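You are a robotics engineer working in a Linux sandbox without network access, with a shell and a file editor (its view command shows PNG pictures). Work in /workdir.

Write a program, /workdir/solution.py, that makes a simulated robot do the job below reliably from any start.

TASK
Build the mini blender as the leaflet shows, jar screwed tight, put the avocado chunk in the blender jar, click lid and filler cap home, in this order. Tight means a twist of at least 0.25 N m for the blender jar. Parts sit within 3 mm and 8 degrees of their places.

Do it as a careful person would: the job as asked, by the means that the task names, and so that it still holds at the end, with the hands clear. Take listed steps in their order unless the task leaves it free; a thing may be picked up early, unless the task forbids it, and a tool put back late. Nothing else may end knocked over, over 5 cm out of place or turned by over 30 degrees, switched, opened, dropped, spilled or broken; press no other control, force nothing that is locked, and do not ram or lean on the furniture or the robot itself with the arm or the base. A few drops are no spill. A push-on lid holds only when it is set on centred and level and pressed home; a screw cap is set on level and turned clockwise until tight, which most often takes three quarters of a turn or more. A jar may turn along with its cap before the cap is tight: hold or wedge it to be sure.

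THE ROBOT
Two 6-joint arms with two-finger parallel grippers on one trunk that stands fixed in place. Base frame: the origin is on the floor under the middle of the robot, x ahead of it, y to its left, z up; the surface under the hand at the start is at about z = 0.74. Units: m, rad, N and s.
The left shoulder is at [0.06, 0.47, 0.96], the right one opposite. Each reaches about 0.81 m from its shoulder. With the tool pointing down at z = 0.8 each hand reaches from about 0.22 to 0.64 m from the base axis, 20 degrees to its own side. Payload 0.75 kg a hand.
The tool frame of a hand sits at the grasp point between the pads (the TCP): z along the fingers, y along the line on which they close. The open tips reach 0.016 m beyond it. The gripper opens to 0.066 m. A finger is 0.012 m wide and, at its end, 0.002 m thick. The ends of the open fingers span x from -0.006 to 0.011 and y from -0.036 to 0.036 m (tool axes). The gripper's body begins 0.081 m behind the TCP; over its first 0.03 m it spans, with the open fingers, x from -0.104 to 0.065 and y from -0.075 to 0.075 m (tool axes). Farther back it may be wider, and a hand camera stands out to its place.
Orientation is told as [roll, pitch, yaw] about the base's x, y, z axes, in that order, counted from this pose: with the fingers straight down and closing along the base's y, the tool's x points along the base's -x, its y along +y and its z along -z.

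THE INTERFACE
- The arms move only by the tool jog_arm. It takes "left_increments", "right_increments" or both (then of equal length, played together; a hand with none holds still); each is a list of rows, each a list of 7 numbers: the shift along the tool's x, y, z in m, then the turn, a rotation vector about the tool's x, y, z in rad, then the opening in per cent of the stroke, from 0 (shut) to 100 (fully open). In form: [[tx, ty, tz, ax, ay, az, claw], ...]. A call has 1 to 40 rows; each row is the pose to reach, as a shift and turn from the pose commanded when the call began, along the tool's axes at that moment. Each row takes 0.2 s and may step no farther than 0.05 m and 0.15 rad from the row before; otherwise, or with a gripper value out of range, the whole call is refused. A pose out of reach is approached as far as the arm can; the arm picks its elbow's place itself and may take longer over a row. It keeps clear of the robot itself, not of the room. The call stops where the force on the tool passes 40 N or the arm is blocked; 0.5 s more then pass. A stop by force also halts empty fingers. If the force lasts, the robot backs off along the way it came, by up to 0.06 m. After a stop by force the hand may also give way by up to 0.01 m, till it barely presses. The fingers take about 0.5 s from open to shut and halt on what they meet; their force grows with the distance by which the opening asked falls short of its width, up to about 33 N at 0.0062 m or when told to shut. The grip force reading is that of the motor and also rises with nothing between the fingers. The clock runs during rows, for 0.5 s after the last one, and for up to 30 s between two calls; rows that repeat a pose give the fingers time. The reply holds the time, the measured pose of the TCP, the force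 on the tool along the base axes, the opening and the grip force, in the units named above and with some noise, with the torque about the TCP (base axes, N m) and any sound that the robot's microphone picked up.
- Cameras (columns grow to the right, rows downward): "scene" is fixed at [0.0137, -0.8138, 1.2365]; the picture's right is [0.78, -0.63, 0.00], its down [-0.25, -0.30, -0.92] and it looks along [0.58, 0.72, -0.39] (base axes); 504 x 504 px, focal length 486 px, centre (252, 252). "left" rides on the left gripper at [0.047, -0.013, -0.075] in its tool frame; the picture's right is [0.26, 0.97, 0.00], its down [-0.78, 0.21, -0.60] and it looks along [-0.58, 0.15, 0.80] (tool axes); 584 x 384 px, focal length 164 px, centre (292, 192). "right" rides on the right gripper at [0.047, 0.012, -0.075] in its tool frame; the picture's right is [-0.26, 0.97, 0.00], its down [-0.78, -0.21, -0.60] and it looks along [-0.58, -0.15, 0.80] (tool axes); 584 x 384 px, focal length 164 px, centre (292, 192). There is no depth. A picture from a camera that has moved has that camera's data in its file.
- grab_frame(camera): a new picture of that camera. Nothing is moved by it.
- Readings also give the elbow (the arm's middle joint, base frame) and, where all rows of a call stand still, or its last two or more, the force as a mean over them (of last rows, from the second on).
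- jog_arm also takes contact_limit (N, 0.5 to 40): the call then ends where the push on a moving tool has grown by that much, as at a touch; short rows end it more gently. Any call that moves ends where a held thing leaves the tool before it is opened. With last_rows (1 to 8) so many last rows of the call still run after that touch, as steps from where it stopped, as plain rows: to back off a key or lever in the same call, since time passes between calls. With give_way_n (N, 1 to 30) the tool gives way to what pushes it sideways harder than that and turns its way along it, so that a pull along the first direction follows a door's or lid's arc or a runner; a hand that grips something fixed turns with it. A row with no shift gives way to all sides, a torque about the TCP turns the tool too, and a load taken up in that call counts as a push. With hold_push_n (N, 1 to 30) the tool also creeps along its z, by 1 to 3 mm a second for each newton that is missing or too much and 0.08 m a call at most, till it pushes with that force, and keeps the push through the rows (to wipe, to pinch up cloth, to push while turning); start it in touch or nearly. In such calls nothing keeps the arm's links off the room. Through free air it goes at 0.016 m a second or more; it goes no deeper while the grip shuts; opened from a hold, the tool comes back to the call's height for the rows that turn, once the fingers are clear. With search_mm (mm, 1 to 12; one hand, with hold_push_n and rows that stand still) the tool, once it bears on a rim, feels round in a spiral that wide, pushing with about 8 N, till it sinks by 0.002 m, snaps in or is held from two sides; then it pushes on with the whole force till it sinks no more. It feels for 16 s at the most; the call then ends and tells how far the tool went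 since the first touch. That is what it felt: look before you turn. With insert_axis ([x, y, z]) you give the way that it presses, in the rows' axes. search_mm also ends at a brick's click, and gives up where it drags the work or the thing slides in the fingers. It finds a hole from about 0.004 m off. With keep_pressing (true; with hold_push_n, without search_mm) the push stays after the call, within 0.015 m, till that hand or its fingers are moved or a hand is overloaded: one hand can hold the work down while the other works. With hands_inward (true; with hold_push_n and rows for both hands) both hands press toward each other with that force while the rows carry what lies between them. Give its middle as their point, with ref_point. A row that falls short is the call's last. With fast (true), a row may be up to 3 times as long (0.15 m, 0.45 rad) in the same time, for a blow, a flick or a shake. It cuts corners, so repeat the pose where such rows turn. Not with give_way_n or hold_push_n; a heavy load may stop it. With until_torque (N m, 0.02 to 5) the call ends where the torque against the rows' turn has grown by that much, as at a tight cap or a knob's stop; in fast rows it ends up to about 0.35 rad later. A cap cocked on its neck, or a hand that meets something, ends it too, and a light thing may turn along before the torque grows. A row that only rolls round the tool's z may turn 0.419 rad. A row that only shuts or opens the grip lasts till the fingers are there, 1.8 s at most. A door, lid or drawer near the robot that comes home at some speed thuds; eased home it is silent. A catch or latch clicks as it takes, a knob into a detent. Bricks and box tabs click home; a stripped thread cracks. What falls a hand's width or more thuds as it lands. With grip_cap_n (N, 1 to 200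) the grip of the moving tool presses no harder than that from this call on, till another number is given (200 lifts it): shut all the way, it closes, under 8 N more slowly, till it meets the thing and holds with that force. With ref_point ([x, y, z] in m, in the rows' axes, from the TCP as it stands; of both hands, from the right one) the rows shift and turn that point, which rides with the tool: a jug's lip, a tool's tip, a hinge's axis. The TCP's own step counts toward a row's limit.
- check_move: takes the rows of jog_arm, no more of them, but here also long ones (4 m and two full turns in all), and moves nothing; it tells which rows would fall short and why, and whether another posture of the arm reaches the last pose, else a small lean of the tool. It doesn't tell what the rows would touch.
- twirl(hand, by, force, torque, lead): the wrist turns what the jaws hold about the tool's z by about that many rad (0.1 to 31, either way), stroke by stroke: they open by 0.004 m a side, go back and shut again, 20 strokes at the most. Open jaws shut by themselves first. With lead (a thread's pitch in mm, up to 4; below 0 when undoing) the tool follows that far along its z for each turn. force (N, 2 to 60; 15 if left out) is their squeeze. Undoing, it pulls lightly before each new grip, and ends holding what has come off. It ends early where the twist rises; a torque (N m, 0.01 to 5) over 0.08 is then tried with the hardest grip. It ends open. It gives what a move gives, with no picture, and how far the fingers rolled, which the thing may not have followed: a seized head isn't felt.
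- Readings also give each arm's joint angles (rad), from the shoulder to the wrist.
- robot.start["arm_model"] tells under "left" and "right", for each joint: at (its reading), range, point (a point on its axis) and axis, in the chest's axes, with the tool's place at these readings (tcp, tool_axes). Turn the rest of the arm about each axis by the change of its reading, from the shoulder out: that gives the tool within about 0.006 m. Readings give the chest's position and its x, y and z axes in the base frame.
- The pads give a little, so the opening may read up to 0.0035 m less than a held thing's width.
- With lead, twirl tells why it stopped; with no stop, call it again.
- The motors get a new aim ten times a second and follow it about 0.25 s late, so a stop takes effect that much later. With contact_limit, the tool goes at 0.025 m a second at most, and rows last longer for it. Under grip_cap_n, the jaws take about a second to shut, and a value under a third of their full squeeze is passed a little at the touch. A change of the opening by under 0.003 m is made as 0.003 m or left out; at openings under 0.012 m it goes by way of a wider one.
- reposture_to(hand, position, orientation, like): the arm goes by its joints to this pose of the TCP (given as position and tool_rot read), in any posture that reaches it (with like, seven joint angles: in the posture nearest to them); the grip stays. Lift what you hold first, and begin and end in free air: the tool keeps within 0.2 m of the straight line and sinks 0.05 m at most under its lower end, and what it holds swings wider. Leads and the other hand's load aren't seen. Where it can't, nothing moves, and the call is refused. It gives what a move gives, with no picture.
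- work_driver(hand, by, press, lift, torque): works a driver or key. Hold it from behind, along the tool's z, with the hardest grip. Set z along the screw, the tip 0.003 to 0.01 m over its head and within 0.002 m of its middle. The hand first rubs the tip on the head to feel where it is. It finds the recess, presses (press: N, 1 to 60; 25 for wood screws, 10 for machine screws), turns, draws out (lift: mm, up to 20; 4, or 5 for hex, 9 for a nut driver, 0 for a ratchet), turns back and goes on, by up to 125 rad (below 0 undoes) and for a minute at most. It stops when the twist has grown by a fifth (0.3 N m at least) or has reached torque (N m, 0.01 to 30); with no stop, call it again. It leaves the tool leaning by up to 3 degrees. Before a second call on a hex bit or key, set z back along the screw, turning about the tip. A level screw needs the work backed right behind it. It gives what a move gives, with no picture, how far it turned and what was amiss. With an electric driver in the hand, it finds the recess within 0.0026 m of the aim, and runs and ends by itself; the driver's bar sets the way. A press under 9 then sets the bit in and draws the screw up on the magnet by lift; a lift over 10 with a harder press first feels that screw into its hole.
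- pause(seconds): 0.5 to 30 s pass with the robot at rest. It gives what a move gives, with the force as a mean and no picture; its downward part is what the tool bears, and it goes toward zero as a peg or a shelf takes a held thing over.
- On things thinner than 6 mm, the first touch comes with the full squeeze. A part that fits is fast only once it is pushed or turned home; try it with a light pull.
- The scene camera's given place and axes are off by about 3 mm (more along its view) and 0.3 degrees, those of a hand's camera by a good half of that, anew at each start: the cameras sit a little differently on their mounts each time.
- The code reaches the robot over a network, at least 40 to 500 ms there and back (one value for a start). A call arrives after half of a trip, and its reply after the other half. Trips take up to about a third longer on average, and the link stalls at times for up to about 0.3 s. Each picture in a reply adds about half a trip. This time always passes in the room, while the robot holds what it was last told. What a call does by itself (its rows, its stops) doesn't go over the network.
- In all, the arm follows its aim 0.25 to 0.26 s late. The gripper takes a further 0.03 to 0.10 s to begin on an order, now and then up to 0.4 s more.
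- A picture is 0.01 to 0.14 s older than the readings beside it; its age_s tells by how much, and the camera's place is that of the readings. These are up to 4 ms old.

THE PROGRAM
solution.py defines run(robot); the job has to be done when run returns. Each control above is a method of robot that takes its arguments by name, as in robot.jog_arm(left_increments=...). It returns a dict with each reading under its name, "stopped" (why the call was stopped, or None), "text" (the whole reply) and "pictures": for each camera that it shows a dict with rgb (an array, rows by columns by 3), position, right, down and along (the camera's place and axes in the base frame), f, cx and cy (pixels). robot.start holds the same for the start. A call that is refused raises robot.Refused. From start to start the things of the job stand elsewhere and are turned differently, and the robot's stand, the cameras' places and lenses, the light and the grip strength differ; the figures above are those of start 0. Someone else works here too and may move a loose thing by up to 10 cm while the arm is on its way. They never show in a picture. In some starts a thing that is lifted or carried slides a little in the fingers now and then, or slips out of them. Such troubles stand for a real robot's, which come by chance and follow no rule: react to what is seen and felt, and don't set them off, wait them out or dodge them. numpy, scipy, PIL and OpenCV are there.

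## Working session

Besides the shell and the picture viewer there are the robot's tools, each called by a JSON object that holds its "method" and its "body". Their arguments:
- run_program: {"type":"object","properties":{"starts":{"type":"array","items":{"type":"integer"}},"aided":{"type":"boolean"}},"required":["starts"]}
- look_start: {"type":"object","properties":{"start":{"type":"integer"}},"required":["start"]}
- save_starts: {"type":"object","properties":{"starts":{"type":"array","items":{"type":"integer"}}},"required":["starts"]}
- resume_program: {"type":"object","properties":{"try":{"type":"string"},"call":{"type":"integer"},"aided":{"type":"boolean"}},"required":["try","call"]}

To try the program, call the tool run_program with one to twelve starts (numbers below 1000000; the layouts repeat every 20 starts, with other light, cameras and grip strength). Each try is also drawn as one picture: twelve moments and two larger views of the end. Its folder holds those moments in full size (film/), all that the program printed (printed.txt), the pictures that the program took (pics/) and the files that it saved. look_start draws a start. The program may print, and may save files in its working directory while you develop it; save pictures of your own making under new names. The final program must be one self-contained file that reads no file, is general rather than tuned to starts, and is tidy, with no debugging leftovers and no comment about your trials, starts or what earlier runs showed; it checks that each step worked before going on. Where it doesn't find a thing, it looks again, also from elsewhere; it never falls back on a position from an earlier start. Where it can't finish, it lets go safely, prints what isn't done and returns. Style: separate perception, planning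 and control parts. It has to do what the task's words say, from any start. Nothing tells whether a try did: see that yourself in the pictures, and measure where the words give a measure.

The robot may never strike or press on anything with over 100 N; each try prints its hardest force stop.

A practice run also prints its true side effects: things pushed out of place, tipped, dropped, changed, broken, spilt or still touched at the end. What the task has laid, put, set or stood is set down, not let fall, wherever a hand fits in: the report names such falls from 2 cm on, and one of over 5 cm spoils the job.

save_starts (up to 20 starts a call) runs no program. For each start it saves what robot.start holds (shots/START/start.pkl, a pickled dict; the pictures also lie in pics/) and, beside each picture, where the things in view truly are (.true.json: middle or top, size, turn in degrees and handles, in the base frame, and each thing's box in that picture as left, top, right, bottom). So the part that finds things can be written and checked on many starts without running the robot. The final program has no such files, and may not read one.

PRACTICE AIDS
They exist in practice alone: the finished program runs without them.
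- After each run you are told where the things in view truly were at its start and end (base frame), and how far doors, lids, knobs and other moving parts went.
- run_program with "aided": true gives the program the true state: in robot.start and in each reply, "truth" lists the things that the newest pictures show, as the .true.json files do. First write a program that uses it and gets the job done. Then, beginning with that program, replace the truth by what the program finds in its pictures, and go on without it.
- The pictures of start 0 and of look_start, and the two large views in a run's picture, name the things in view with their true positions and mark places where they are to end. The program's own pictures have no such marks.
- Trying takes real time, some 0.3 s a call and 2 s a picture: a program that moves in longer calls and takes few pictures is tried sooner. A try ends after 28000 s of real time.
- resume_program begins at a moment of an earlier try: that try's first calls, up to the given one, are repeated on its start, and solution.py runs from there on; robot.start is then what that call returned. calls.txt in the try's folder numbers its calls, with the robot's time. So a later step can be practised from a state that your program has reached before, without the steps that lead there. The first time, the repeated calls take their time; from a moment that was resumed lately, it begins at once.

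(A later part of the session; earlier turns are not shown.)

```bash
cd /workdir && cat dev/x_log.py dev/x_aid.py dev/logs.py dev/viz.py dev/n.sh dev/build.py; cat /tmp/t.py; ls runs shots
```

```text
import pickle, time, traceback
np.set_printoptions(precision=1,suppress=True,linewidth=200)
NAMES={'drive coupling':COUPLING,'speed knob':KNOB,'jar collar':COLLAR,'spindle plate':PLATE,'sealing ring':RING,'blunt beater':BEATER,'jar lid':LID,'filler cap':CAP,'mini blender base':BASE,'blender jar':JAR,'avocado chunk':AVOCADO}
TNAME={m:n for n,m in NAMES.items()}; MODELS={m.name:m for m in NAMES.values()}
LOG=dict(pics=[],calls=[],meas=[],cps=[]); TRUTH={}; TAG=['']; JOB=[None]; LINES=[]; SHIFT={}
_print=print
def note(*a): LINES.append('[%d] '%(JOB[0].robot.n if JOB[0] else 0)+' '.join(str(x) for x in a))
def print(*a): _print('[%d]'%(JOB[0].robot.n if JOB[0] else 0),*a); note('!!',*a)
def truth_of(rep): return {t['name']:t for t in rep.get('truth',[]) if 'centre' in t}
class Proxy:
    def __init__(s,robot,start=None,n=0): s._r=robot; s.start=start or robot.start; s.n=n; s.Refused=robot.Refused; TRUTH.update(truth_of(s.start)); TRUTH.update(truth_of(robot.start))
    def __getattr__(s,k):
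        f=getattr(s._r,k)
        def g(**kw):
            s.n+=1; rep=f(**kw); new=truth_of(rep); j=JOB[0]
            for n,t in new.items():
                if n in NAMES and n in TRUTH and not(n=='mini blender base' and j.busy and j.busy.claw==0 and not j.hold) and not(j.hold and j.hold.part.model is NAMES[n]) and NAMES[n] not in j.bench.fitted and np.linalg.norm(np.subtract(t['centre'],TRUTH[n]['centre']))>0.004: note('MOVED',n,TRUTH[n]['centre'],'->',t['centre'],'yaw',TRUTH[n]['yaw'],t['yaw'],'tilt',t['tilt'])
            TRUTH.update(new)
            LOG['calls'].append((s.n,TAG[0],k,kw,{a:b for a,b in rep.items() if a not in('pictures','truth')}))
            if rep.get('stopped'): note('stopped: %s'%str(rep['stopped'])[:150])
            for l in rep['text'].split('\n'):
                if 'heard' in l.lower(): note(l[:100])
            s.last=rep; return rep
        return g
def arm_state(a): return dict(chain=dict(a.chain.__dict__),mount=a.mount,trim=a.trim.copy(),aim=a.aim,claw=a.claw,clicks=a.clicks,reply={k:v for k,v in a.reply.items() if k not in('pictures','truth')})
def set_state(a,s):
    a.chain=copy.copy(a.chain); a.chain.__dict__.update(s['chain']); a.mount=s['mount']; a.trim=s['trim']; a.aim=s['aim']; a.claw=s['claw']; a.clicks=s['clicks']; a._read(s['reply'])
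def bench_state(b): return dict(trays=b.trays,loose={m.name:p.copy() for m,p in b.loose.items()},fitted={m.name:p.copy() for m,p in b.fitted.items()})
def true_pose(m):
    n=TNAME[m]; b=JOB[0].bench
    if n not in TRUTH or not b.trays: return None
    t=TRUTH[n]; shift=SHIFT.setdefault(0,b.trays[0][:2,3]-TRUTH['blue drying tray']['centre'][:2]); z=t['centre'][2]-t['size'][2]/2; f=b.floor(np.array(t['centre']))
    return upright(*(shift+t['centre'][:2]),f if abs(z-f)<2*MM else z,(t['yaw']+90)*DEG)@frame((0.021*(m is BASE),-0.016*(m is JAR),0))
def terr(m,P):
    T=true_pose(m)
    if T is None: return ''
    return 'err %s'%(1000*(P[:3,3]-T[:3,3]))+(' %.0f'%(wrap(yaw_of(P)-yaw_of(T),m.period)/DEG) if m.period else '')+' tilt %.0f/%s'%(lean_of(P)/DEG,TRUTH[TNAME[m]]['tilt'])
def wrapf(owner,name,after):
    f=owner[name] if isinstance(owner,dict) else getattr(owner,name)
    def g(*a,**k):
        r=f(*a,**k); after(r,*a,**k); return r
    owner.__setitem__(name,g) if isinstance(owner,dict) else setattr(owner,name,g)
def _look(p,a):
    d=dict(a.robot.last['pictures'][a.side]); d['rgb']=np.asarray(d['rgb'],np.uint8); j=JOB[0]; p.index=len(LOG['pics'])
    LOG['pics'].append(dict(n=a.robot.n,tag=TAG[0],side=a.side,data=d,arm=arm_state(a),truth=dict(TRUTH),bench=bench_state(j.bench),hold=j.hold and (j.hold.part.model.name,j.hold.grip.copy())))
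wrapf(Arm,'look',_look); G=globals(); QUIET=[0]
wrapf(G,'calibrate',lambda r,*a: note('cal %.2f'%r[1]))
def _m(r,m,pose,pics,*a,**k):
    if k.get('reaches')==WIDE: note('see #%d'%pics[-1].index,m.name,'%.2f'%r[1],1000*twist_between(pose,r[0])[:3],terr(m,r[0]))
wrapf(G,'measure',_m)
wrapf(G,'candidates',lambda r,b,m,pics,c,rad: note('cand #%d'%pics[-1].index,m.name,' '.join('%.2f'%s for _,s in r[:3]),terr(m,r[0][0]) if r else ''))
def _h(r,h,*a,**k):
    if abs(h.slide[0])>1.1*MM or abs(h.slide[1])>1.1*DEG: note('slide #%d'%r.index,h.slide/(MM,DEG),'w%.1f'%(1000*r.width),terr(h.part.model,h.pose))
wrapf(Hold,'look',_h)
wrapf(G,'measure_pinched',lambda r,m,grip,pinch,p: note('pinched #%d %.2f'%(p.index,r[1]),twist_between(grip,r[0])/np.repeat((MM,DEG),3),terr(m,p.tool@r[0])))
wrapf(Job,'has_entered',lambda r,j: note('entered',r,1000*(j.hold.pose[:3,3]-j.hold.part.seat_pose(j.bench)[:3,3]),terr(j.hold.part.model,j.hold.pose)))
wrapf(G,'measure_stack',lambda r,b,m,pics,*a,**k: note('stack #%d'%pics[-1].index,m.name,'%.2f %.2f'%r[2:],1000*twist_between(b.loose[BASE],r[0])[:3],'on',1000*r[1][:3,3],terr(m,r[0]@r[1])))
wrapf(G,'greenness',lambda r,*a: note('green %.2f'%r))
wrapf(G,'work_place',lambda r,arms,b: r is None or note('place',1000*r[:3,3],'from',1000*b.loose[BASE][:3,3]))
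def _p(r,arms,b,part,*a):
    note('plan',r[0].side,'tilt %.0f roll %.0f'%((np.pi-lean_of(r[1]))/DEG,wrap(yaw_of(r[1]@frame(axes=FINGERS_DOWN))-bearing(r[0],r[1][:3,3]))/DEG),'room %.0f'%(1000*b.room(carry(r[1],hand_points(part.opening)),[part.model]).min()),np.array(r[2:])/DEG)
wrapf(G,'plan_fitting',_p); wrapf(G,'plan_filling',_p)
wrapf(Arm,'lower',lambda r,a,T: JOB[0].hold or note('lower',1000*twist_between(T,a.pose)[:3],'F%.0f w%.1f'%(a.force[2],1000*a.width)))
wrapf(Arm,'press',lambda r,a,f: f==5 or note('press %d z %.1f F%.0f'%(f,1000*(carry(a.pose,TIP)[2]-TABLE_Z),a.force[2])))
wrapf(Arm,'haul',lambda r,a,T: note('haul err',1000*twist_between(T,a.pose)[:3]))
wrapf(Arm,'settle',lambda r,a,T,*k: r or note('unsettled',1000*twist_between(T,a.pose)[:3]))
_tw=Arm.twist.fget; TW=[]
Arm.twist=property(lambda a:(TW.append(round(float(_tw(a)),2)),TW[-1])[1])
wrapf(Job,'tighten',lambda r,j: note('twists',len(TW),TW[-8:],'max early',max(TW[:-6] or [0])))
_attempt=Job.attempt
def attempt(j,name,step):
    TAG[0]=name.split()[-1] if name[0]=='F' else name.split()[0]; note('=====',name,'t=%.0f'%max(a.reply['time_s'] for a in j.arms))
    LOG['cps'].append(dict(name=name,n=j.robot.n,arms=[arm_state(a) for a in j.arms],bench=bench_state(j.bench),busy=j.busy and j.busy.side,truth=dict(TRUTH)))
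    return _attempt(j,name,step)
Job.attempt=attempt
RESUME=None; HOOKS=[]
def run(robot):
    if RESUME:
        L=pickle.load(open('/workdir/runs/%s/log.pkl'%RESUME[0],'rb')); c=[c for c in L['cps'] if c['n']==RESUME[1]][0]; TRUTH.update(c['truth'])
        j=JOB[0]=Job(Proxy(robot,L['start'],c['n'])); TRUTH.update(c['truth'])
        for a,s in zip(j.arms,c['arms']): set_state(a,s)
        b=j.bench; b.trays=c['bench']['trays']; b.loose={MODELS[k]:p for k,p in c['bench']['loose'].items()}; b.fitted={MODELS[k]:p for k,p in c['bench']['fitted'].items()}
        j.busy=next((a for a in j.arms if a.side==c['busy']),None); steps=j.steps(); k=[n for n,_ in steps].index(c['name']); j.steps=lambda: steps[k:k+(RESUME[2] if len(RESUME)>2 else 99)]
    else: j=JOB[0]=Job(Proxy(robot))
    t0=time.process_time()
    try: j.work()
    except Exception: _print(traceback.format_exc()[-700:])
    finally:
        note('cpu %.0f'%(time.process_time()-t0)); LOG['start']=j.robot.start; pickle.dump(LOG,open('log.pkl','wb')); open('notes.txt','w').write('\n'.join(LINES)+'\n')
_stock=Job.take_stock
def stock(j,pictures):
    for m in NAMES.values():
        if true_pose(m) is not None: j.bench.loose[m]=true_pose(m)
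    TAG[0]='sweep'; blue=j.bench.trays[0][:3,3]
    for d in ((-0.11,0,0),(0,0,0),(0,0.12,0),(-0.11,0.12,0)): j.look_over(blue+d,0.02)
Job.take_stock=stock
def find(j,m):
    note('FIND',m.name); last=j.bench.loose.pop(m,None); TAG[0]+='?'
    if last is not None: j.look_over(last[:3,3],m.height)
    j.look_over(true_pose(m)[:3,3],m.height,60*DEG); j.bench.loose[m]=true_pose(m)
Job.find=find
import sys; sys.path.insert(0,'/workdir/dev')
from lib import *; from viz import *
import pickle,glob,copy
np.set_printoptions(precision=1,suppress=True,linewidth=220)
class R: pass
def rundir(r):
    r=str(r); return sorted(glob.glob('/workdir/runs/'+(r if '_' in r else r.zfill(3)+'_*')))[0]
def load(run):
    L=pickle.load(open(rundir(run)+'/log.pkl','rb')); r=R(); r.start=L['start']; A={h:Arm(r,h) for h in('left','right')}; pics=[]
    for i,e in enumerate(L['pics']):
        a=copy.copy(A[e['side']]); s=e['arm']; a.chain=copy.copy(a.chain); a.chain.__dict__.update(s['chain']); a.mount=s['mount']; a._read(s['reply'])
        p=Picture(e['data'],a); p.tag=e['tag']; p.n=e['n']; p.truth=e['truth']; p.index=i; p.raw=e['data']['rgb']; pics.append(p)
    return L,pics
def crop(p,box=(172,92,412,292),size=480,gamma=0.6):
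    im=(255*(p.raw/255.)**gamma).astype(np.uint8)[box[1]:box[3],box[0]:box[2]]; k=size/im.shape[1]
    return cv2.resize(im,None,fx=k,fy=k,interpolation=cv2.INTER_CUBIC)
if __name__=='__main__':
    L,pics=load(sys.argv[1])
    if len(sys.argv)==2: print([(p.index,p.n,p.tag) for p in pics if p.tag!='survey'])
    else:
        idx=[int(i) for i in sys.argv[2].split(',')]; box=eval(sys.argv[3]) if len(sys.argv)>3 else (172,112,412,322)
        tile([crop(pics[i],box,500 if len(idx)>4 else 700) for i in idx],cols=3 if len(idx)>4 else 2,labels=['%d %s'%(pics[i].index,pics[i].tag) for i in idx])
import numpy as np, cv2
def overlay(fit_or_sightings, values=None, scale=3, crop=None, gamma=0.7, pad=25, found=True):
    ss=getattr(fit_or_sightings,'sightings',fit_or_sightings)
    values=getattr(fit_or_sightings,'values',values)
    by={}
    for s in ss: by.setdefault(id(s.picture),[]).append(s)
    out=[]
    for L in by.values():
        p=L[0].picture; im=(255*(p.rgb.clip(0,255)/255)**gamma).astype(np.uint8)
        O=[s.outline(s.place(values)) for s in L]; px=np.vstack([o[1] for o in O])
        if crop is None:
            if not len(px): continue
            a=np.maximum(px.min(0)-pad,0).astype(int); b=np.minimum(px.max(0)+pad,[584,384]).astype(int)
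        else: a=np.array(crop[:2]); b=np.array(crop[2:])
        if (b<=a).any(): continue
        sc=scale if scale<20 else scale/max(b-a)
        im=cv2.resize(im[a[1]:b[1],a[0]:b[0]],None,fx=sc,fy=sc,interpolation=cv2.INTER_CUBIC)
        cl=cv2.resize(p.clear[a[1]:b[1],a[0]:b[0]],(im.shape[1],im.shape[0]),interpolation=cv2.INTER_NEAREST)
        im[cv2.morphologyEx(cl,cv2.MORPH_GRADIENT,np.ones((2,2),np.uint8))>0]=(0,200,255)
        for s,o in zip(L,O):
            for u in o[1]: cv2.circle(im,tuple(np.rint(((u-a+0.5)*sc-0.5)).astype(int)),1,(255,0,255),-1)
            if found and hasattr(s,'found'):
                for u,t in zip(s.found,s.trust):
                    if t>0.3:
                        c=np.rint((u-a+0.5)*sc-0.5).astype(int)
                        if 0<=c[0]<im.shape[1] and 0<=c[1]<im.shape[0]: im[c[1],c[0]]=(0,255,0)
        out.append(im)
    return out
def tile(ims,path='/tmp/a.png',cols=3,labels=None):
    h=max(i.shape[0] for i in ims); w=max(i.shape[1] for i in ims); cols=min(cols,len(ims))
    W=np.zeros((h*((len(ims)+cols-1)//cols),w*cols,3),np.uint8)
    for k,i in enumerate(ims):
        y,x=k//cols*h,k%cols*w; W[y:y+i.shape[0],x:x+i.shape[1]]=i
        cv2.putText(W,str(labels[k] if labels else k),(x+3,y+14),0,0.5,(255,255,0),1)
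    cv2.imwrite(path,W[...,::-1])
#!/bin/bash
# n.sh RUN FROM TO [grep -v pattern]
awk -v a=$2 -v b=$3 '{n=substr($1,2)+0} n>=a&&n<=b' runs/$1/notes.txt | grep -v "${4:-XXXX}" | sed 's/  */ /g; s/\[ /[/g' | cut -c1-135
import sys,glob
parts=sorted(glob.glob('/workdir/src/[a-y]_*.py'))
txt=''.join(open(p).read() for p in parts)
open('/workdir/dev/lib.py','w').write(txt)
if len(sys.argv)>1:
    extra=''.join('\n\n'+open(p).read() for p in sys.argv[1:] if p!='final')
    open('/workdir/solution.py','w').write(txt+extra)
import sys; sys.path.insert(0,'/workdir/dev')
from lib import *; import pickle,json,glob,time
np.set_printoptions(precision=0,suppress=True)
NAMES={'drive coupling':COUPLING,'speed knob':KNOB,'jar collar':COLLAR,'spindle plate':PLATE,'sealing ring':RING,'blunt beater':BEATER,'jar lid':LID,'filler cap':CAP,'mini blender base':BASE,'blender jar':JAR,'avocado chunk':AVOCADO}
class R: pass
for s in map(int,sys.argv[1:]):
    r=R(); r.start=pickle.load(open(f'/workdir/shots/{s}/start.pkl','rb')); arms=[Arm(r,h) for h in('left','right')]; d={}
    for f in glob.glob(f'/workdir/shots/{s}/pics/*.true.json'):
        T=json.load(open(f)); T=T if isinstance(T,list) else T.get('things',T); d.update({t['name']:t for t in T if 'centre' in t})
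    b=Bench([upright(*d[n]['centre'][:2],TABLE_Z,(d[n]['yaw']+90)*DEG) for n in('blue drying tray','pink drying tray')])
    for n,m in NAMES.items():
        if n in d: t=d[n]; b.loose[m]=upright(*t['centre'][:2],b.floor(np.array(t['centre'])),(t['yaw']+90)*DEG)@frame((0.021*(m is BASE),-0.016*(m is JAR),0))
    t0=time.time(); P=work_place(arms,b); a,t=plan_drag(arms,b,P); out=['%d %s>%s %s%d'%(s,1000*b.loose[BASE][:2,3],1000*P[:2,3],a.side[0],t/DEG)]; b.loose[BASE]=P; out.append(str(work_place(arms,b) is None)[0])
    for part in PARTS+[JAR_PART,CHUNK_PART]+TOP_PARTS:
        m=part.model; mouth=carry(P,0.208*UP)
        try:
            pl=plan_filling(arms,b,part,mouth) if m is AVOCADO else plan_fitting(arms,b,part)
            out.append('%s:%s%.0f/%.0f'%(m.name.split()[-1][:3],pl[0].side[0],(np.pi-lean_of(pl[1]))/DEG,min(99,1000*room(carry(pl[1],hand_points(part.opening)),b.posts([m])))))
        except Exception as e: out.append(m.name+' FAIL '+repr(e))
        b.loose.pop(m,None)
        if m is not AVOCADO: b.fitted[m]=frame(part.seat)
    print(*out,'w',[round(mouth_tilt(a,mouth+0.005*UP)/DEG) for a in arms],'%.0fs'%(time.time()-t0))
runs:
002_start8
003_start0
004_start0
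005_start2
006_start0
007_start0
007_start17
007_start20
007_start5
008_start0
009_start0
009_start14
010_start0
010_start14
010_start5
011_start5
012_start5
013_start0
014_start0
015_start0
016_start0
017_start0
018_start0
019_start0
020_start0
021_start0
022_start0
023_start0
024_start0
025_start1
025_start2
025_start3
025_start4
026_start4
027_start1
027_start2
027_start4
027_start6
027_start7
027_start9

shots:
0
1
10
11
12
13
14
15
16
17
18
19
2
3
4
5
6
7
8
9
```

```bash
cd /workdir && sed -i 's/room(carry(pl\[1\],hand_points(part.opening)),b.posts(\[m\]))/b.room(carry(pl[1],hand_points(part.opening)),[m]).min()/' /tmp/t.py && cp /tmp/t.py dev/plan_check.py && python3 dev/build.py dev/x_log.py dev/x_aid.py && time python3 dev/plan_check.py 0 1 2 3 4 5 6 7 8 9 10 11 12 13 14 15 16 17 18 19
```

```text
0 [516. -28.]>[370. -13.] r14 T cou:l3/11 kno:l0/10 col:l3/12 pla:l3/11 rin:l3/11 bea:l3/12 jar:r5/12 chu:r0/10 lid:r6/12 cap:r9/12 w [8, 2] 3s
1 [466.  22.]>[368.  -8.] l14 T cou:l0/11 kno:l0/7 col:l0/12 pla:l3/11 rin:l3/11 bea:l3/11 jar:r5/12 chu:r0/11 lid:r9/12 cap:r9/10 w [6, 3] 3s
2 [466. -78.]>[368. -38.] r14 T cou:l6/11 kno:l0/11 col:l9/12 pla:l9/11 rin:l9/11 bea:l9/11 jar:r5/12 chu:r0/11 lid:r0/12 cap:r3/12 w [12, 0] 4s
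3 [516. 122.]>[370.  82.] l14 T cou:l0/11 kno:l0/12 col:l0/12 pla:l0/11 rin:l0/11 bea:l0/11 jar:r24/12 chu:l6/11 lid:r27/12 cap:r30/12 w [0, 21] 5s
4 [466. -28.]>[368. -13.] r14 T cou:l3/11 kno:l0/11 col:l3/12 pla:l3/11 rin:l3/11 bea:l3/11 jar:r5/12 chu:r0/11 lid:r6/12 cap:r9/12 w [7, 2] 2s
5 [466.  72.]>[368.  57.] l14 T cou:l0/11 kno:l0/11 col:l0/12 pla:l0/11 rin:l0/11 bea:l0/9 jar:r16/12 chu:l9/5 lid:r21/12 cap:r24/12 w [0, 16] 4s
6 [466. 122.]>[368. 112.] l14 T cou:l0/11 kno:l0/11 col:l0/12 pla:l0/11 rin:l0/11 bea:l0/12 jar:r30/12 chu:l0/10 lid:l24/12 cap:l18/8 w [0, 27] 4s
7 [466. -78.]>[368. -38.] r14 T cou:l6/11 kno:l0/8 col:l9/12 pla:l9/11 rin:l9/11 bea:l9/11 jar:r5/12 chu:r0/11 lid:r0/12 cap:r3/12 w [12, 0] 3s
8 [466. -78.]>[368. -38.] r14 T cou:l6/11 kno:l0/6 col:l9/12 pla:l9/11 rin:l9/11 bea:l9/12 jar:r5/12 chu:r0/11 lid:r0/12 cap:r3/12 w [12, 0] 3s
9 [466.  22.]>[368.  -3.] l14 T cou:l0/11 kno:l0/7 col:l0/12 pla:l0/11 rin:l0/11 bea:l0/8 jar:r5/12 chu:r0/11 lid:r9/12 cap:r9/12 w [5, 4] 3s
10 [466. 122.]>[368.  87.] l14 T cou:l0/11 kno:l15/9 col:l0/12 pla:l0/11 rin:l0/11 bea:l0/11 jar:r24/12 chu:l3/11 lid:r30/12 cap:r30/12 w [0, 22] 5s
11 [516. -28.]>[370. -13.] r14 T cou:l3/11 kno:l0/12 col:l3/12 pla:l3/11 rin:l3/11 bea:l3/11 jar:r5/12 chu:r0/11 lid:r6/12 cap:r9/12 w [8, 2] 4s
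12 [466. -78.]>[368. -38.] r14 T cou:l6/11 kno:l0/4 col:l9/12 pla:l9/11 rin:l9/11 bea:l9/12 jar:r5/12 chu:r0/11 lid:r3/12 cap:r3/12 w [12, 0] 5s
13 [516.  72.]>[370.  27.] l14 T cou:l0/11 kno:l6/10 col:l0/12 pla:l0/11 rin:l0/11 bea:l0/12 jar:r5/12 chu:r0/11 lid:r15/12 cap:r18/12 w [0, 10] 4s
14 [516.  72.]>[370.  57.] l14 T cou:l0/11 kno:l0/11 col:l0/12 pla:l0/11 rin:l0/11 bea:l0/10 jar:r19/12 chu:r0/11 lid:r21/12 cap:r24/12 w [0, 16] 5s
15 [516. -28.]>[370. -13.] r14 T cou:l3/11 kno:l0/9 col:l3/12 pla:l3/11 rin:l3/11 bea:l3/9 jar:r5/12 chu:r0/11 lid:r6/12 cap:r9/12 w [8, 2] 3s
16 [516.  72.]>[370.  52.] l14 T cou:l0/11 kno:l0/11 col:l0/12 pla:l0/11 rin:l0/11 bea:l0/11 jar:r16/12 chu:r0/11 lid:r21/12 cap:r24/12 w [0, 15] 4s
17 [516. -78.]>[370. -38.] r14 T cou:l9/11 kno:l0/12 col:l9/12 pla:l9/11 rin:l9/11 bea:l9/11 jar:r5/12 chu:r0/11 lid:r3/12 cap:r3/12 w [13, 0] 3s
18 [566.  72.]>[420.  62.] l14 T cou:l0/11 kno:l0/9 col:l0/12 pla:l0/11 rin:l0/11 bea:l0/9 jar:r27/12 chu:r0/8 lid:r30/12 cap:r33/12 w [0, 23] 7s
19 [516.  22.]>[370. -13.] l14 T cou:l3/11 kno:l0/12 col:l3/12 pla:l3/11 rin:l3/11 bea:l3/12 jar:r5/12 chu:r0/11 lid:r6/12 cap:r9/11 w [8, 2] 3s
real	1m18.752s
user	1m18.425s
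sys	0m0.183s
```

View /workdir/start0/pics/000_scene.png

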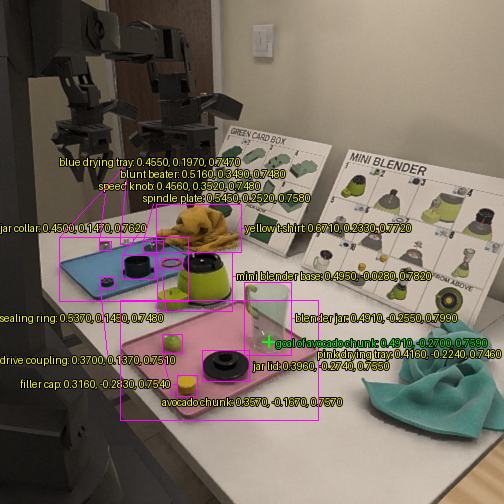

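{"method": "run_program", "body": {"starts": [2,4,7,9,10,18], "aided": true}}

```text
start 2: the program ran to its end; ended at 494 s after 266 calls; force stops 0; side effects: none; picture: runs/028_start2/film.png
truly, at the start (base frame, m): jar collar middle [0.4, 0.097, 0.762], turned -30.0 degrees; spindle plate middle [0.495, 0.202, 0.758], turned -70.0 degrees; sealing ring middle [0.487, 0.095, 0.748], turned -90.0 degrees; drive coupling middle [0.32, 0.087, 0.751], turned -90.0 degrees; speed knob middle [0.357, 0.296, 0.748], turned 0.0 degrees; blunt beater middle [0.378, 0.223, 0.753], turned -179.0 degrees; blender jar middle [0.457, -0.323, 0.799], turned -96.0 degrees; avocado chunk middle [0.332, -0.224, 0.757], turned 109.0 degrees; blender jar top [0.455, -0.338, 0.759], turned 84.0 degrees; jar lid middle [0.36, -0.334, 0.755], turned -96.0 degrees; filler cap middle [0.28, -0.336, 0.754], turned -96.0 degrees; mini blender base middle [0.445, -0.078, 0.782], turned -90.0 degrees; blue drying tray middle [0.405, 0.147, 0.747], turned -90.0 degrees; pink drying tray middle [0.385, -0.286, 0.746], turned -96.0 degrees
truly, at the end (base frame, m): jar collar middle [0.366, -0.039, 0.829], turned -91.0 degrees; spindle plate middle [0.366, -0.038, 0.84], turned -94.0 degrees; sealing ring middle [0.367, -0.039, 0.835], turned -104.0 degrees; speed knob middle [0.288, -0.037, 0.774], turned -92.0 degrees; blunt beater middle [0.378, 0.221, 0.753], turned -179.0 degrees; blender jar middle [0.457, -0.323, 0.799], turned -96.0 degrees; avocado chunk middle [0.332, -0.224, 0.757], turned 109.0 degrees; blender jar top [0.455, -0.338, 0.759], turned 84.0 degrees; jar lid middle [0.36, -0.334, 0.755], turned -96.0 degrees; filler cap middle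 [0.28, -0.336, 0.754], turned -96.0 degrees; pink drying tray middle [0.385, -0.286, 0.746], turned -96.0 degrees; hair towel middle [0.602, -0.561, 0.761], its own corners [[0.678, -0.485, 0.743], [0.61, -0.542, 0.743], [0.463, -0.507, 0.778], [0.566, -0.684, 0.746]], 28% lying open; blue drying tray middle [0.405, 0.147, 0.747], turned -90.0 degrees; brush cushion middle [0.483, -0.797, 0.746], turned -5.0 degrees
[258] Fit the sealing ring: it slipped out of the fingers.
[261] Fit the sealing ring: no arm can both take it and fit it.
[263] Fit the sealing ring: no arm can both take it and fit it.
[266] Not done: Fit the sealing ring; Fit the beater; Fit the blender jar; Screw the jar tight; Put the avocado chunk in; Fit the jar lid; Fit the filler cap.

start 4: the program ran to its end; ended at 793 s after 462 calls; force stops 3, the hardest at 55 N; side effects: mb jar is still touched; mb avocado does not stay where it was left; mb gasket does not stay where it was left; mb collar does not stay where it was left; mb beater does not stay where it was left; mb plate does not stay where it was left; picture: runs/028_start4/film.png
truly, at the start (base frame, m): jar collar middle [0.4, 0.147, 0.762], turned -30.0 degrees; spindle plate middle [0.495, 0.252, 0.758], turned -70.0 degrees; sealing ring middle [0.487, 0.145, 0.748], turned -90.0 degrees; drive coupling middle [0.32, 0.137, 0.751], turned -90.0 degrees; speed knob middle [0.406, 0.264, 0.753], turned -17.0 degrees; blunt beater middle [0.322, 0.199, 0.752], turned -174.0 degrees; blender jar middle [0.448, -0.262, 0.799], turned -92.0 degrees; avocado chunk middle [0.317, -0.17, 0.757], turned 113.0 degrees; blender jar top [0.447, -0.277, 0.759], turned 88.0 degrees; jar lid middle [0.352, -0.278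, 0.755], turned -92.0 degrees; filler cap middle [0.272, -0.285, 0.754], turned -92.0 degrees; mini blender base middle [0.445, -0.028, 0.782], turned -90.0 degrees; blue drying tray middle [0.405, 0.197, 0.747], turned -90.0 degrees; pink drying tray middle [0.374, -0.229, 0.746], turned -92.0 degrees; yellow t-shirt middle [0.621, 0.233, 0.771], its own corners (two of the hem, then the upper outer ends) [[0.701, 0.237, 0.741], [0.629, 0.229, 0.741], [0.573, 0.331, 0.741], [0.677, 0.156, 0.741]], the middle of its top edge [0.538, 0.256, 0.746], 21% lying open
truly, at the end (base frame, m): jar collar middle [0.258, -0.47, 0.89], turned -144.0 degrees; spindle plate middle [0.264, -0.47, 0.898], turned -158.0 degrees; sealing ring middle [0.262, -0.469, 0.895], turned -167.0 degrees; drive coupling middle [0.358, -0.008, 0.819], turned -91.0 degrees; speed knob middle [0.279, -0.007, 0.774], turned -92.0 degrees; blunt beater middle [0.271, -0.47, 0.909], turned 121.0 degrees; blender jar middle [0.299, -0.481, 0.939], turned 126.0 degrees; avocado chunk middle [0.279, -0.458, 0.927], turned 29.0 degrees; blender jar top [0.27, -0.47, 0.91], turned -54.0 degrees; jar lid middle [0.35, -0.279, 0.755], turned -93.0 degrees; filler cap middle [0.272, -0.285, 0.754], turned -92.0 degrees; pink drying tray middle [0.374, -0.229, 0.746], turned -92.0 degrees; hair towel middle [0.602, -0.511, 0.761], its own corners [[0.678, -0.435, 0.743], [0.61, -0.492, 0.743], [0.463, -0.457, 0.778], [0.566, -0.634, 0.746]], 28% lying open; blue drying tray middle [0.406, 0.197, 0.747], turned -90.0 degrees; brush cushion middle [0.483, -0.747, 0.746], turned -5.0 degrees; yellow t-shirt middle [0.622, 0.233, 0.771], its own corners (two of the hem, then the upper outer ends) [[0.701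, 0.237, 0.741], [0.629, 0.229, 0.741], [0.573, 0.331, 0.741], [0.677, 0.156, 0.741]], the middle of its top edge [0.539, 0.256, 0.746], 21% lying open
[448] Fit the jar lid: the arm was stopped on its way.
[453] Fit the jar lid: the arm was stopped on its way.
[458] Fit the jar lid: the arm was stopped on its way.
[462] Not done: Fit the jar lid; Fit the filler cap.

start 7: the program ran to its end; ended at 772 s after 493 calls; force stops 0; side effects: none; picture: runs/028_start7/film.png
truly, at the start (base frame, m): jar collar middle [0.4, 0.097, 0.762], turned -30.0 degrees; spindle plate middle [0.495, 0.202, 0.758], turned -70.0 degrees; sealing ring middle [0.487, 0.095, 0.748], turned -90.0 degrees; drive coupling middle [0.32, 0.087, 0.751], turned -90.0 degrees; speed knob middle [0.334, 0.243, 0.752], turned -11.0 degrees; blunt beater middle [0.27, 0.292, 0.748], turned 162.0 degrees; blender jar middle [0.482, -0.32, 0.799], turned -82.0 degrees; avocado chunk middle [0.336, -0.254, 0.757], turned 123.0 degrees; blender jar top [0.484, -0.335, 0.759], turned 98.0 degrees; jar lid middle [0.391, -0.354, 0.755], turned -82.0 degrees; filler cap middle [0.313, -0.375, 0.754], turned -82.0 degrees; pink drying tray middle [0.403, -0.301, 0.746], turned -82.0 degrees; blue drying tray middle [0.405, 0.147, 0.747], turned -90.0 degrees; mini blender base middle [0.445, -0.078, 0.782], turned -90.0 degrees
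truly, at the end (base frame, m): jar collar middle [0.333, -0.168, 0.77], turned -110.0 degrees; spindle plate middle [0.319, -0.164, 0.769], turned -107.0 degrees; sealing ring middle [0.323, -0.165, 0.77], turned -109.0 degrees; drive coupling middle [0.365, -0.041, 0.819], turned -93.0 degrees; speed knob middle [0.286, -0.036, 0.774], turned -93.0 degrees; blunt beater middle [0.306, -0.159, 0.769], turned 71.0 degrees; blender jar middle [0.272, -0.133, 0.766], turned -107.0 degrees; avocado chunk middle [0.337, -0.255, 0.757], turned 123.0 degrees; blender jar top [0.306, -0.158, 0.772], turned 73.0 degrees; jar lid middle [0.391, -0.354, 0.755], turned -82.0 degrees; filler cap middle [0.313, -0.376, 0.754], turned -82.0 degrees; pink drying tray middle [0.403, -0.302, 0.746], turned -82.0 degrees; hair towel middle [0.602, -0.561, 0.761], its own corners [[0.678, -0.485, 0.743], [0.61, -0.542, 0.743], [0.463, -0.507, 0.778], [0.566, -0.684, 0.746]], 28% lying open; blue drying tray middle [0.406, 0.147, 0.747], turned -90.0 degrees; brush cushion middle [0.483, -0.797, 0.746], turned -5.0 degrees
[428] Fit the blender jar: it does not go in.
[487] Fit the blender jar: it slipped out of the fingers.
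[490] Fit the blender jar: no arm can both take it and fit it.
[493] Not done: Fit the blender jar; Screw the jar tight; Put the avocado chunk in; Fit the jar lid; Fit the filler cap.

start 9: the program ran to its end; ended at 1007 s after 673 calls; force stops 0; side effects: none; picture: runs/028_start9/film.png
truly, at the start (base frame, m): jar collar middle [0.4, 0.197, 0.762], turned -30.0 degrees; spindle plate middle [0.495, 0.302, 0.758], turned -70.0 degrees; sealing ring middle [0.487, 0.195, 0.748], turned -90.0 degrees; drive coupling middle [0.32, 0.187, 0.751], turned -90.0 degrees; speed knob middle [0.288, 0.293, 0.752], turned -84.0 degrees; blunt beater middle [0.362, 0.386, 0.748], turned 93.0 degrees; blender jar middle [0.457, -0.214, 0.799], turned -84.0 degrees; avocado chunk middle [0.314, -0.141, 0.757], turned 121.0 degrees; blender jar top [0.458, -0.229, 0.759], turned 96.0 degrees; jar lid middle [0.364, -0.243, 0.755], turned -84.0 degrees; filler cap middle [0.286, -0.261, 0.754], turned -84.0 degrees; pink drying tray middle [0.379, -0.191, 0.746], turned -84.0 degrees; mini blender base middle [0.445, 0.022, 0.782], turned -90.0 degrees; blue drying tray middle [0.405, 0.247, 0.747], turned -90.0 degrees; yellow t-shirt middle [0.621, 0.283, 0.771], its own corners (two of the hem, then the upper outer ends) [[0.701, 0.287, 0.741], [0.629, 0.279, 0.741], [0.573, 0.381, 0.741], [0.677, 0.206, 0.741]], the middle of its top edge [0.538, 0.306, 0.746], 21% lying open
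truly, at the end (base frame, m): jar collar middle [0.374, 0.001, 0.829], turned -88.0 degrees; spindle plate middle [0.373, 0.001, 0.84], turned -102.0 degrees; sealing ring middle [0.373, 0.002, 0.835], turned -117.0 degrees; speed knob middle [0.294, -0.001, 0.774], turned -88.0 degrees; blunt beater middle [0.373, 0.001, 0.853], turned 103.0 degrees; blender jar middle [0.388, -0.004, 0.893], turned 159.0 degrees; avocado chunk middle [0.384, 0.008, 0.873], turned 86.0 degrees; blender jar top [0.374, 0.001, 0.853], turned -21.0 degrees; jar lid middle [0.374, 0.001, 0.953], turned -58.0 degrees; filler cap middle [0.374, 0.001, 0.968], turned -27.0 degrees; blue drying tray middle [0.405, 0.247, 0.747], turned -90.0 degrees; hair towel middle [0.602, -0.461, 0.761], its own corners [[0.678, -0.385, 0.743], [0.61, -0.442, 0.743], [0.463, -0.407, 0.778], [0.566, -0.584, 0.746]], 28% lying open; brush cushion middle [0.483, -0.697, 0.746], turned -5.0 degrees; pink drying tray middle [0.379, -0.191, 0.746], turned -84.0 degrees; yellow t-shirt middle [0.621, 0.283, 0.772], its own corners (two of the hem, then the upper outer ends) [[0.701, 0.287, 0.741], [0.629, 0.279, 0.741], [0.573, 0.381, 0.741], [0.677, 0.206, 0.741]], the middle of its top edge [0.538, 0.306, 0.746], 21% lying open; brush frame middle [0.623, -0.697, 0.744], turned 2.0 degrees
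[415] Fit the blender jar: it does not go in.
[673] The job is done.

start 10: the program ran to its end; ended at 1065 s after 625 calls; force stops 0; side effects: none; picture: runs/028_start10/film.png
truly, at the start (base frame, m): jar collar middle [0.4, 0.297, 0.762], turned -30.0 degrees; spindle plate middle [0.495, 0.402, 0.758], turned -70.0 degrees; sealing ring middle [0.487, 0.295, 0.748], turned -90.0 degrees; drive coupling middle [0.32, 0.287, 0.751], turned -90.0 degrees; speed knob middle [0.405, 0.482, 0.748], turned -102.0 degrees; blunt beater middle [0.352, 0.391, 0.752], turned -139.0 degrees; blender jar middle [0.471, -0.111, 0.799], turned -77.0 degrees; avocado chunk middle [0.321, -0.057, 0.757], turned 128.0 degrees; blender jar top [0.474, -0.125, 0.759], turned 103.0 degrees; jar lid middle [0.383, -0.151, 0.755], turned -77.0 degrees; filler cap middle [0.307, -0.179, 0.754], turned -77.0 degrees; pink drying tray middle [0.391, -0.098, 0.746], turned -77.0 degrees; blue drying tray middle [0.405, 0.347, 0.747], turned -90.0 degrees; mini blender base middle [0.445, 0.122, 0.782], turned -90.0 degrees; yellow t-shirt middle [0.621, 0.383, 0.771], its own corners (two of the hem, then the upper outer ends) [[0.701, 0.387, 0.741], [0.629, 0.379, 0.741], [0.573, 0.481, 0.741], [0.677, 0.306, 0.741]], the middle of its top edge [0.538, 0.406, 0.746], 21% lying open
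truly, at the end (base frame, m): jar collar middle [0.365, 0.091, 0.829], turned -90.0 degrees; spindle plate middle [0.366, 0.091, 0.84], turned -97.0 degrees; sealing ring middle [0.365, 0.091, 0.835], turned -114.0 degrees; speed knob middle [0.286, 0.091, 0.774], turned -89.0 degrees; blunt beater middle [0.366, 0.091, 0.853], turned -171.0 degrees; blender jar middle [0.38, 0.093, 0.893], turned -172.0 degrees; avocado chunk middle [0.354, 0.085, 0.872], turned 132.0 degrees; blender jar top [0.365, 0.091, 0.853], turned 8.0 degrees; jar lid middle [0.365, 0.091, 0.953], turned -30.0 degrees; filler cap middle [0.365, 0.091, 0.968], turned -59.0 degrees; blue drying tray middle [0.405, 0.347, 0.747], turned -90.0 degrees; brush cushion middle [0.483, -0.597, 0.746], turned -5.0 degrees; hair towel middle [0.602, -0.361, 0.761], its own corners [[0.678, -0.285, 0.743], [0.61, -0.342, 0.743], [0.463, -0.307, 0.778], [0.566, -0.484, 0.746]], 28% lying open; yellow t-shirt middle [0.622, 0.383, 0.772], its own corners (two of the hem, then the upper outer ends) [[0.701, 0.387, 0.741], [0.629, 0.379, 0.741], [0.573, 0.481, 0.741], [0.677, 0.306, 0.741]], the middle of its top edge [0.538, 0.406, 0.746], 21% lying open; brush frame middle [0.623, -0.597, 0.744], turned 2.0 degrees; brush back middle [0.491, -0.788, 0.755], turned -90.0 degrees
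[39] Look over the table: the trays do not show where they should.
[625] The job is done.

start 18: the program ran to its end; ended at 462 s after 260 calls; force stops 0; side effects: none; picture: runs/028_start18/film.png
truly, at the start (base frame, m): jar collar middle [0.5, 0.247, 0.762], turned -30.0 degrees; spindle plate middle [0.595, 0.352, 0.758], turned -70.0 degrees; sealing ring middle [0.587, 0.245, 0.748], turned -90.0 degrees; drive coupling middle [0.42, 0.237, 0.751], turned -90.0 degrees; speed knob middle [0.54, 0.45, 0.748], turned 80.0 degrees; blunt beater middle [0.473, 0.378, 0.753], turned 2.0 degrees; blender jar middle [0.542, -0.16, 0.799], turned -92.0 degrees; avocado chunk middle [0.41, -0.069, 0.757], turned 113.0 degrees; blender jar top [0.541, -0.175, 0.759], turned 88.0 degrees; jar lid middle [0.446, -0.176, 0.755], turned -92.0 degrees; filler cap middle [0.366, -0.184, 0.754], turned -92.0 degrees; pink drying tray middle [0.468, -0.127, 0.746], turned -92.0 degrees; mini blender base middle [0.545, 0.072, 0.782], turned -90.0 degrees; blue drying tray middle [0.505, 0.297, 0.747], turned -90.0 degrees
truly, at the end (base frame, m): 
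[193] Fit the jar collar: it slipped out of the fingers.
[226] Fit the jar collar: the jar collar is not where it seems to be.
[256] Fit the jar collar: the jar collar is not where it seems to be.
[260] Not done: Fit the jar collar; Fit the spindle plate; Fit the sealing ring; Fit the beater; Fit the blender jar; Screw the jar tight; Put the avocado chunk in; Fit the jar lid; Fit the filler cap.
```

```bash
cd /workdir && dev/n.sh 028_start2 215 266; echo; dev/n.sh 028_start4 300 462
```

```text
[222] entered True [0.2 -1.1 0.1] err [0.8 -1.1 -0.4] tilt 0/0
[228] stack #45 spindle plate 0.67 0.91 [-0. -0.3 -0.3] on [0.3 -0.6 87.2] err [0.4 -0.4 0.9] tilt 1/0
[228] ===== Fit the sealing ring t=431
[228] plan left tilt 9 roll 0 room 11 [345.]
[231] see #46 sealing ring 1.00 [0.2 -0.2 0.2] err [0.2 -0.2 0.2] tilt 0/0
[246] stack #48 jar collar 0.64 0.42 [0.2 0.1 -0. ] on [0.2 -0.7 72. ] err [0.4 -0.5 1.1] -1 tilt 0/0
[248] stack #49 jar collar 0.66 0.47 [-0.2 0.1 0.2] on [0.2 -0.7 72. ] err [0.2 -0.3 1.2] -2 tilt 0/0
[254] unsettled [-1. 1.4 -3.2]
[258] !! Fit the sealing ring: it slipped out of the fingers.
[261] !! Fit the sealing ring: no arm can both take it and fit it.
[263] !! Fit the sealing ring: no arm can both take it and fit it.
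[265] ===== Clear the hands t=488
[266] !! Not done: Fit the sealing ring; Fit the beater; Fit the blender jar; Screw the jar tight; Put the avocado chunk in; Fit the ja
[266] cpu 20

[308] lower [-0.3 -0.5 0.9] F10 w5.7
[309] press 20 z 121.9 F24
[315] stack #57 beater 0.66 0.62 [-0.3 0.1 0.2] on [0.5 -0.1 105.3] err [-0.1 0.5 1.5] -4 tilt 2/0
[315] ===== Fit the blender jar t=528
[315] plan right tilt 5 roll -5 room 12 [15.]
[319] see #58 blender jar 0.84 [1.9 1.4 -0.1] err [1.9 1.4 -0.1] 0 tilt 0/0
[326] pinched #60 0.75 [1. -1. 0.4 0.6 0.1 -2.9] err [3.3 0.9 0.3] 1 tilt 1/1
[329] stack #61 jar collar 0.65 0.43 [0.2 0.4 -0.1] on [-0.8 0.3 72.1] err [-0.3 0. 1.6] -0 tilt 0/0
[331] stack #62 jar collar 0.64 0.44 [-0.1 -0. -0.4] on [-0.3 -0.6 71.9] err [0.2 -1.2 1. ] -3 tilt 0/0
[337] unsettled [-0.1 0.7 2. ]
[346] slide #63 [-1.5 1. ] w2.1 err [0.7 0.2 2.1] -0 tilt 1/1
[346] entered True [1.4 -1.1 2.1] err [0.7 0.2 2.1] -0 tilt 1/1
[352] stack #64 blender jar 0.61 0.53 [0.5 -0. 0.8] on [0.4 -0.2 104.4] err [0.6 0.7 2.8] -0 tilt 0/0
[352] ===== Screw the jar tight t=587
[356] stack #65 blender jar 0.62 0.63 [-0. 0.4 0.3] on [0.7 -0. 103.1] err [1.3 1.3 1.8] 0 tilt 0/0
[365] lower [0.6 1.2 6. ] F12 w51.2
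[366] press 9 z 199.1 F17
[398] lower [1. 1.3 2.7] F10 w51.2
[399] press 9 z 196.3 F15
[423] stack #66 blender jar 0.62 0.58 [-0.1 -0.4 -0. ] on [0.7 -0.5 98. ] err [2.5 -0.4 1.6] 1 tilt 0/0
[423] twists 35 [0.04, 0.05, 0.03, 0.05, 0.17, 0.26, 0.38, 0.45] max early 0.06
[423] ===== Put the avocado chunk in t=710
[423] plan right tilt 0 roll 50 room 11 []
[428] see #67 avocado chunk 0.62 [0.9 -1.3 -0.1] err [0.9 -1.3 -0.1] -14 tilt 0/0
[438] stack #69 blender jar 0.63 0.59 [-0.3 0. 0.3] on [0. 0.2 98.1] err [1.4 0.1 2. ] -1 tilt 0/0
[441] MOVED avocado chunk [0.356, -0.009, 0.921] -> [0.352, -0.013, 0.874] yaw 84.0 88.0 tilt 28
[442] MOVED avocado chunk [0.352, -0.013, 0.874] -> [0.352, -0.013, 0.925] yaw 88.0 88.0 tilt 28
[444] stack #70 blender jar 0.45 0.14 [0.3 0.2 0. ] on [0.9 0.7 98. ] err [3.8 1.8 -48.1] -1 tilt 0/0
[444] green 1.00
[444] ===== Fit the jar lid t=760
[444] plan right tilt 6 roll 0 room 12 [15.]
[446] MOVED avocado chunk [0.351, -0.014, 0.924] -> [0.344, -0.278, 0.924] yaw 88.0 66.0 tilt 32
[447] MOVED avocado chunk [0.344, -0.278, 0.924] -> [0.346, -0.27, 0.82] yaw 66.0 64.0 tilt 34
[447] stopped: stopped in row 9 (right hand): the force on the tool passed its limit at 51 N (the readings are from after the stop); th
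[448] MOVED avocado chunk [0.346, -0.27, 0.82] -> [0.344, -0.268, 0.817] yaw 64.0 57.0 tilt 35
[448] !! Fit the jar lid: the arm was stopped on its way.
[450] MOVED avocado chunk [0.345, -0.267, 0.817] -> [0.344, -0.268, 0.845] yaw 57.0 63.0 tilt 35
[450] plan right tilt 6 roll 0 room 12 [15.]
[452] MOVED avocado chunk [0.345, -0.267, 0.845] -> [0.349, -0.261, 0.82] yaw 64.0 56.0 tilt 37
[452] stopped: stopped in row 6 (right hand): the force on the tool passed its limit at 45 N (the readings are from after the stop); th
[453] !! Fit the jar lid: the arm was stopped on its way.
[455] MOVED avocado chunk [0.349, -0.262, 0.82] -> [0.349, -0.263, 0.848] yaw 56.0 56.0 tilt 37
[455] plan right tilt 6 roll 0 room 12 [15.]
[457] MOVED avocado chunk [0.35, -0.262, 0.848] -> [0.346, -0.263, 0.833] yaw 56.0 57.0 tilt 38
[457] stopped: stopped in row 5 (right hand): the force on the tool passed its limit at 55 N (the readings are from after the stop); th
[458] !! Fit the jar lid: the arm was stopped on its way.
[460] MOVED avocado chunk [0.346, -0.263, 0.833] -> [0.347, -0.263, 0.861] yaw 57.0 57.0 tilt 38
[460] ===== Clear the hands t=788
[461] MOVED avocado chunk [0.347, -0.263, 0.861] -> [0.347, -0.264, 0.883] yaw 57.0 57.0 tilt 38
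[462] MOVED avocado chunk [0.347, -0.264, 0.883] -> [0.279, -0.458, 0.927] yaw 57.0 29.0 tilt 43
[462] !! Not done: Fit the jar lid; Fit the filler cap.
[462] cpu 30
```

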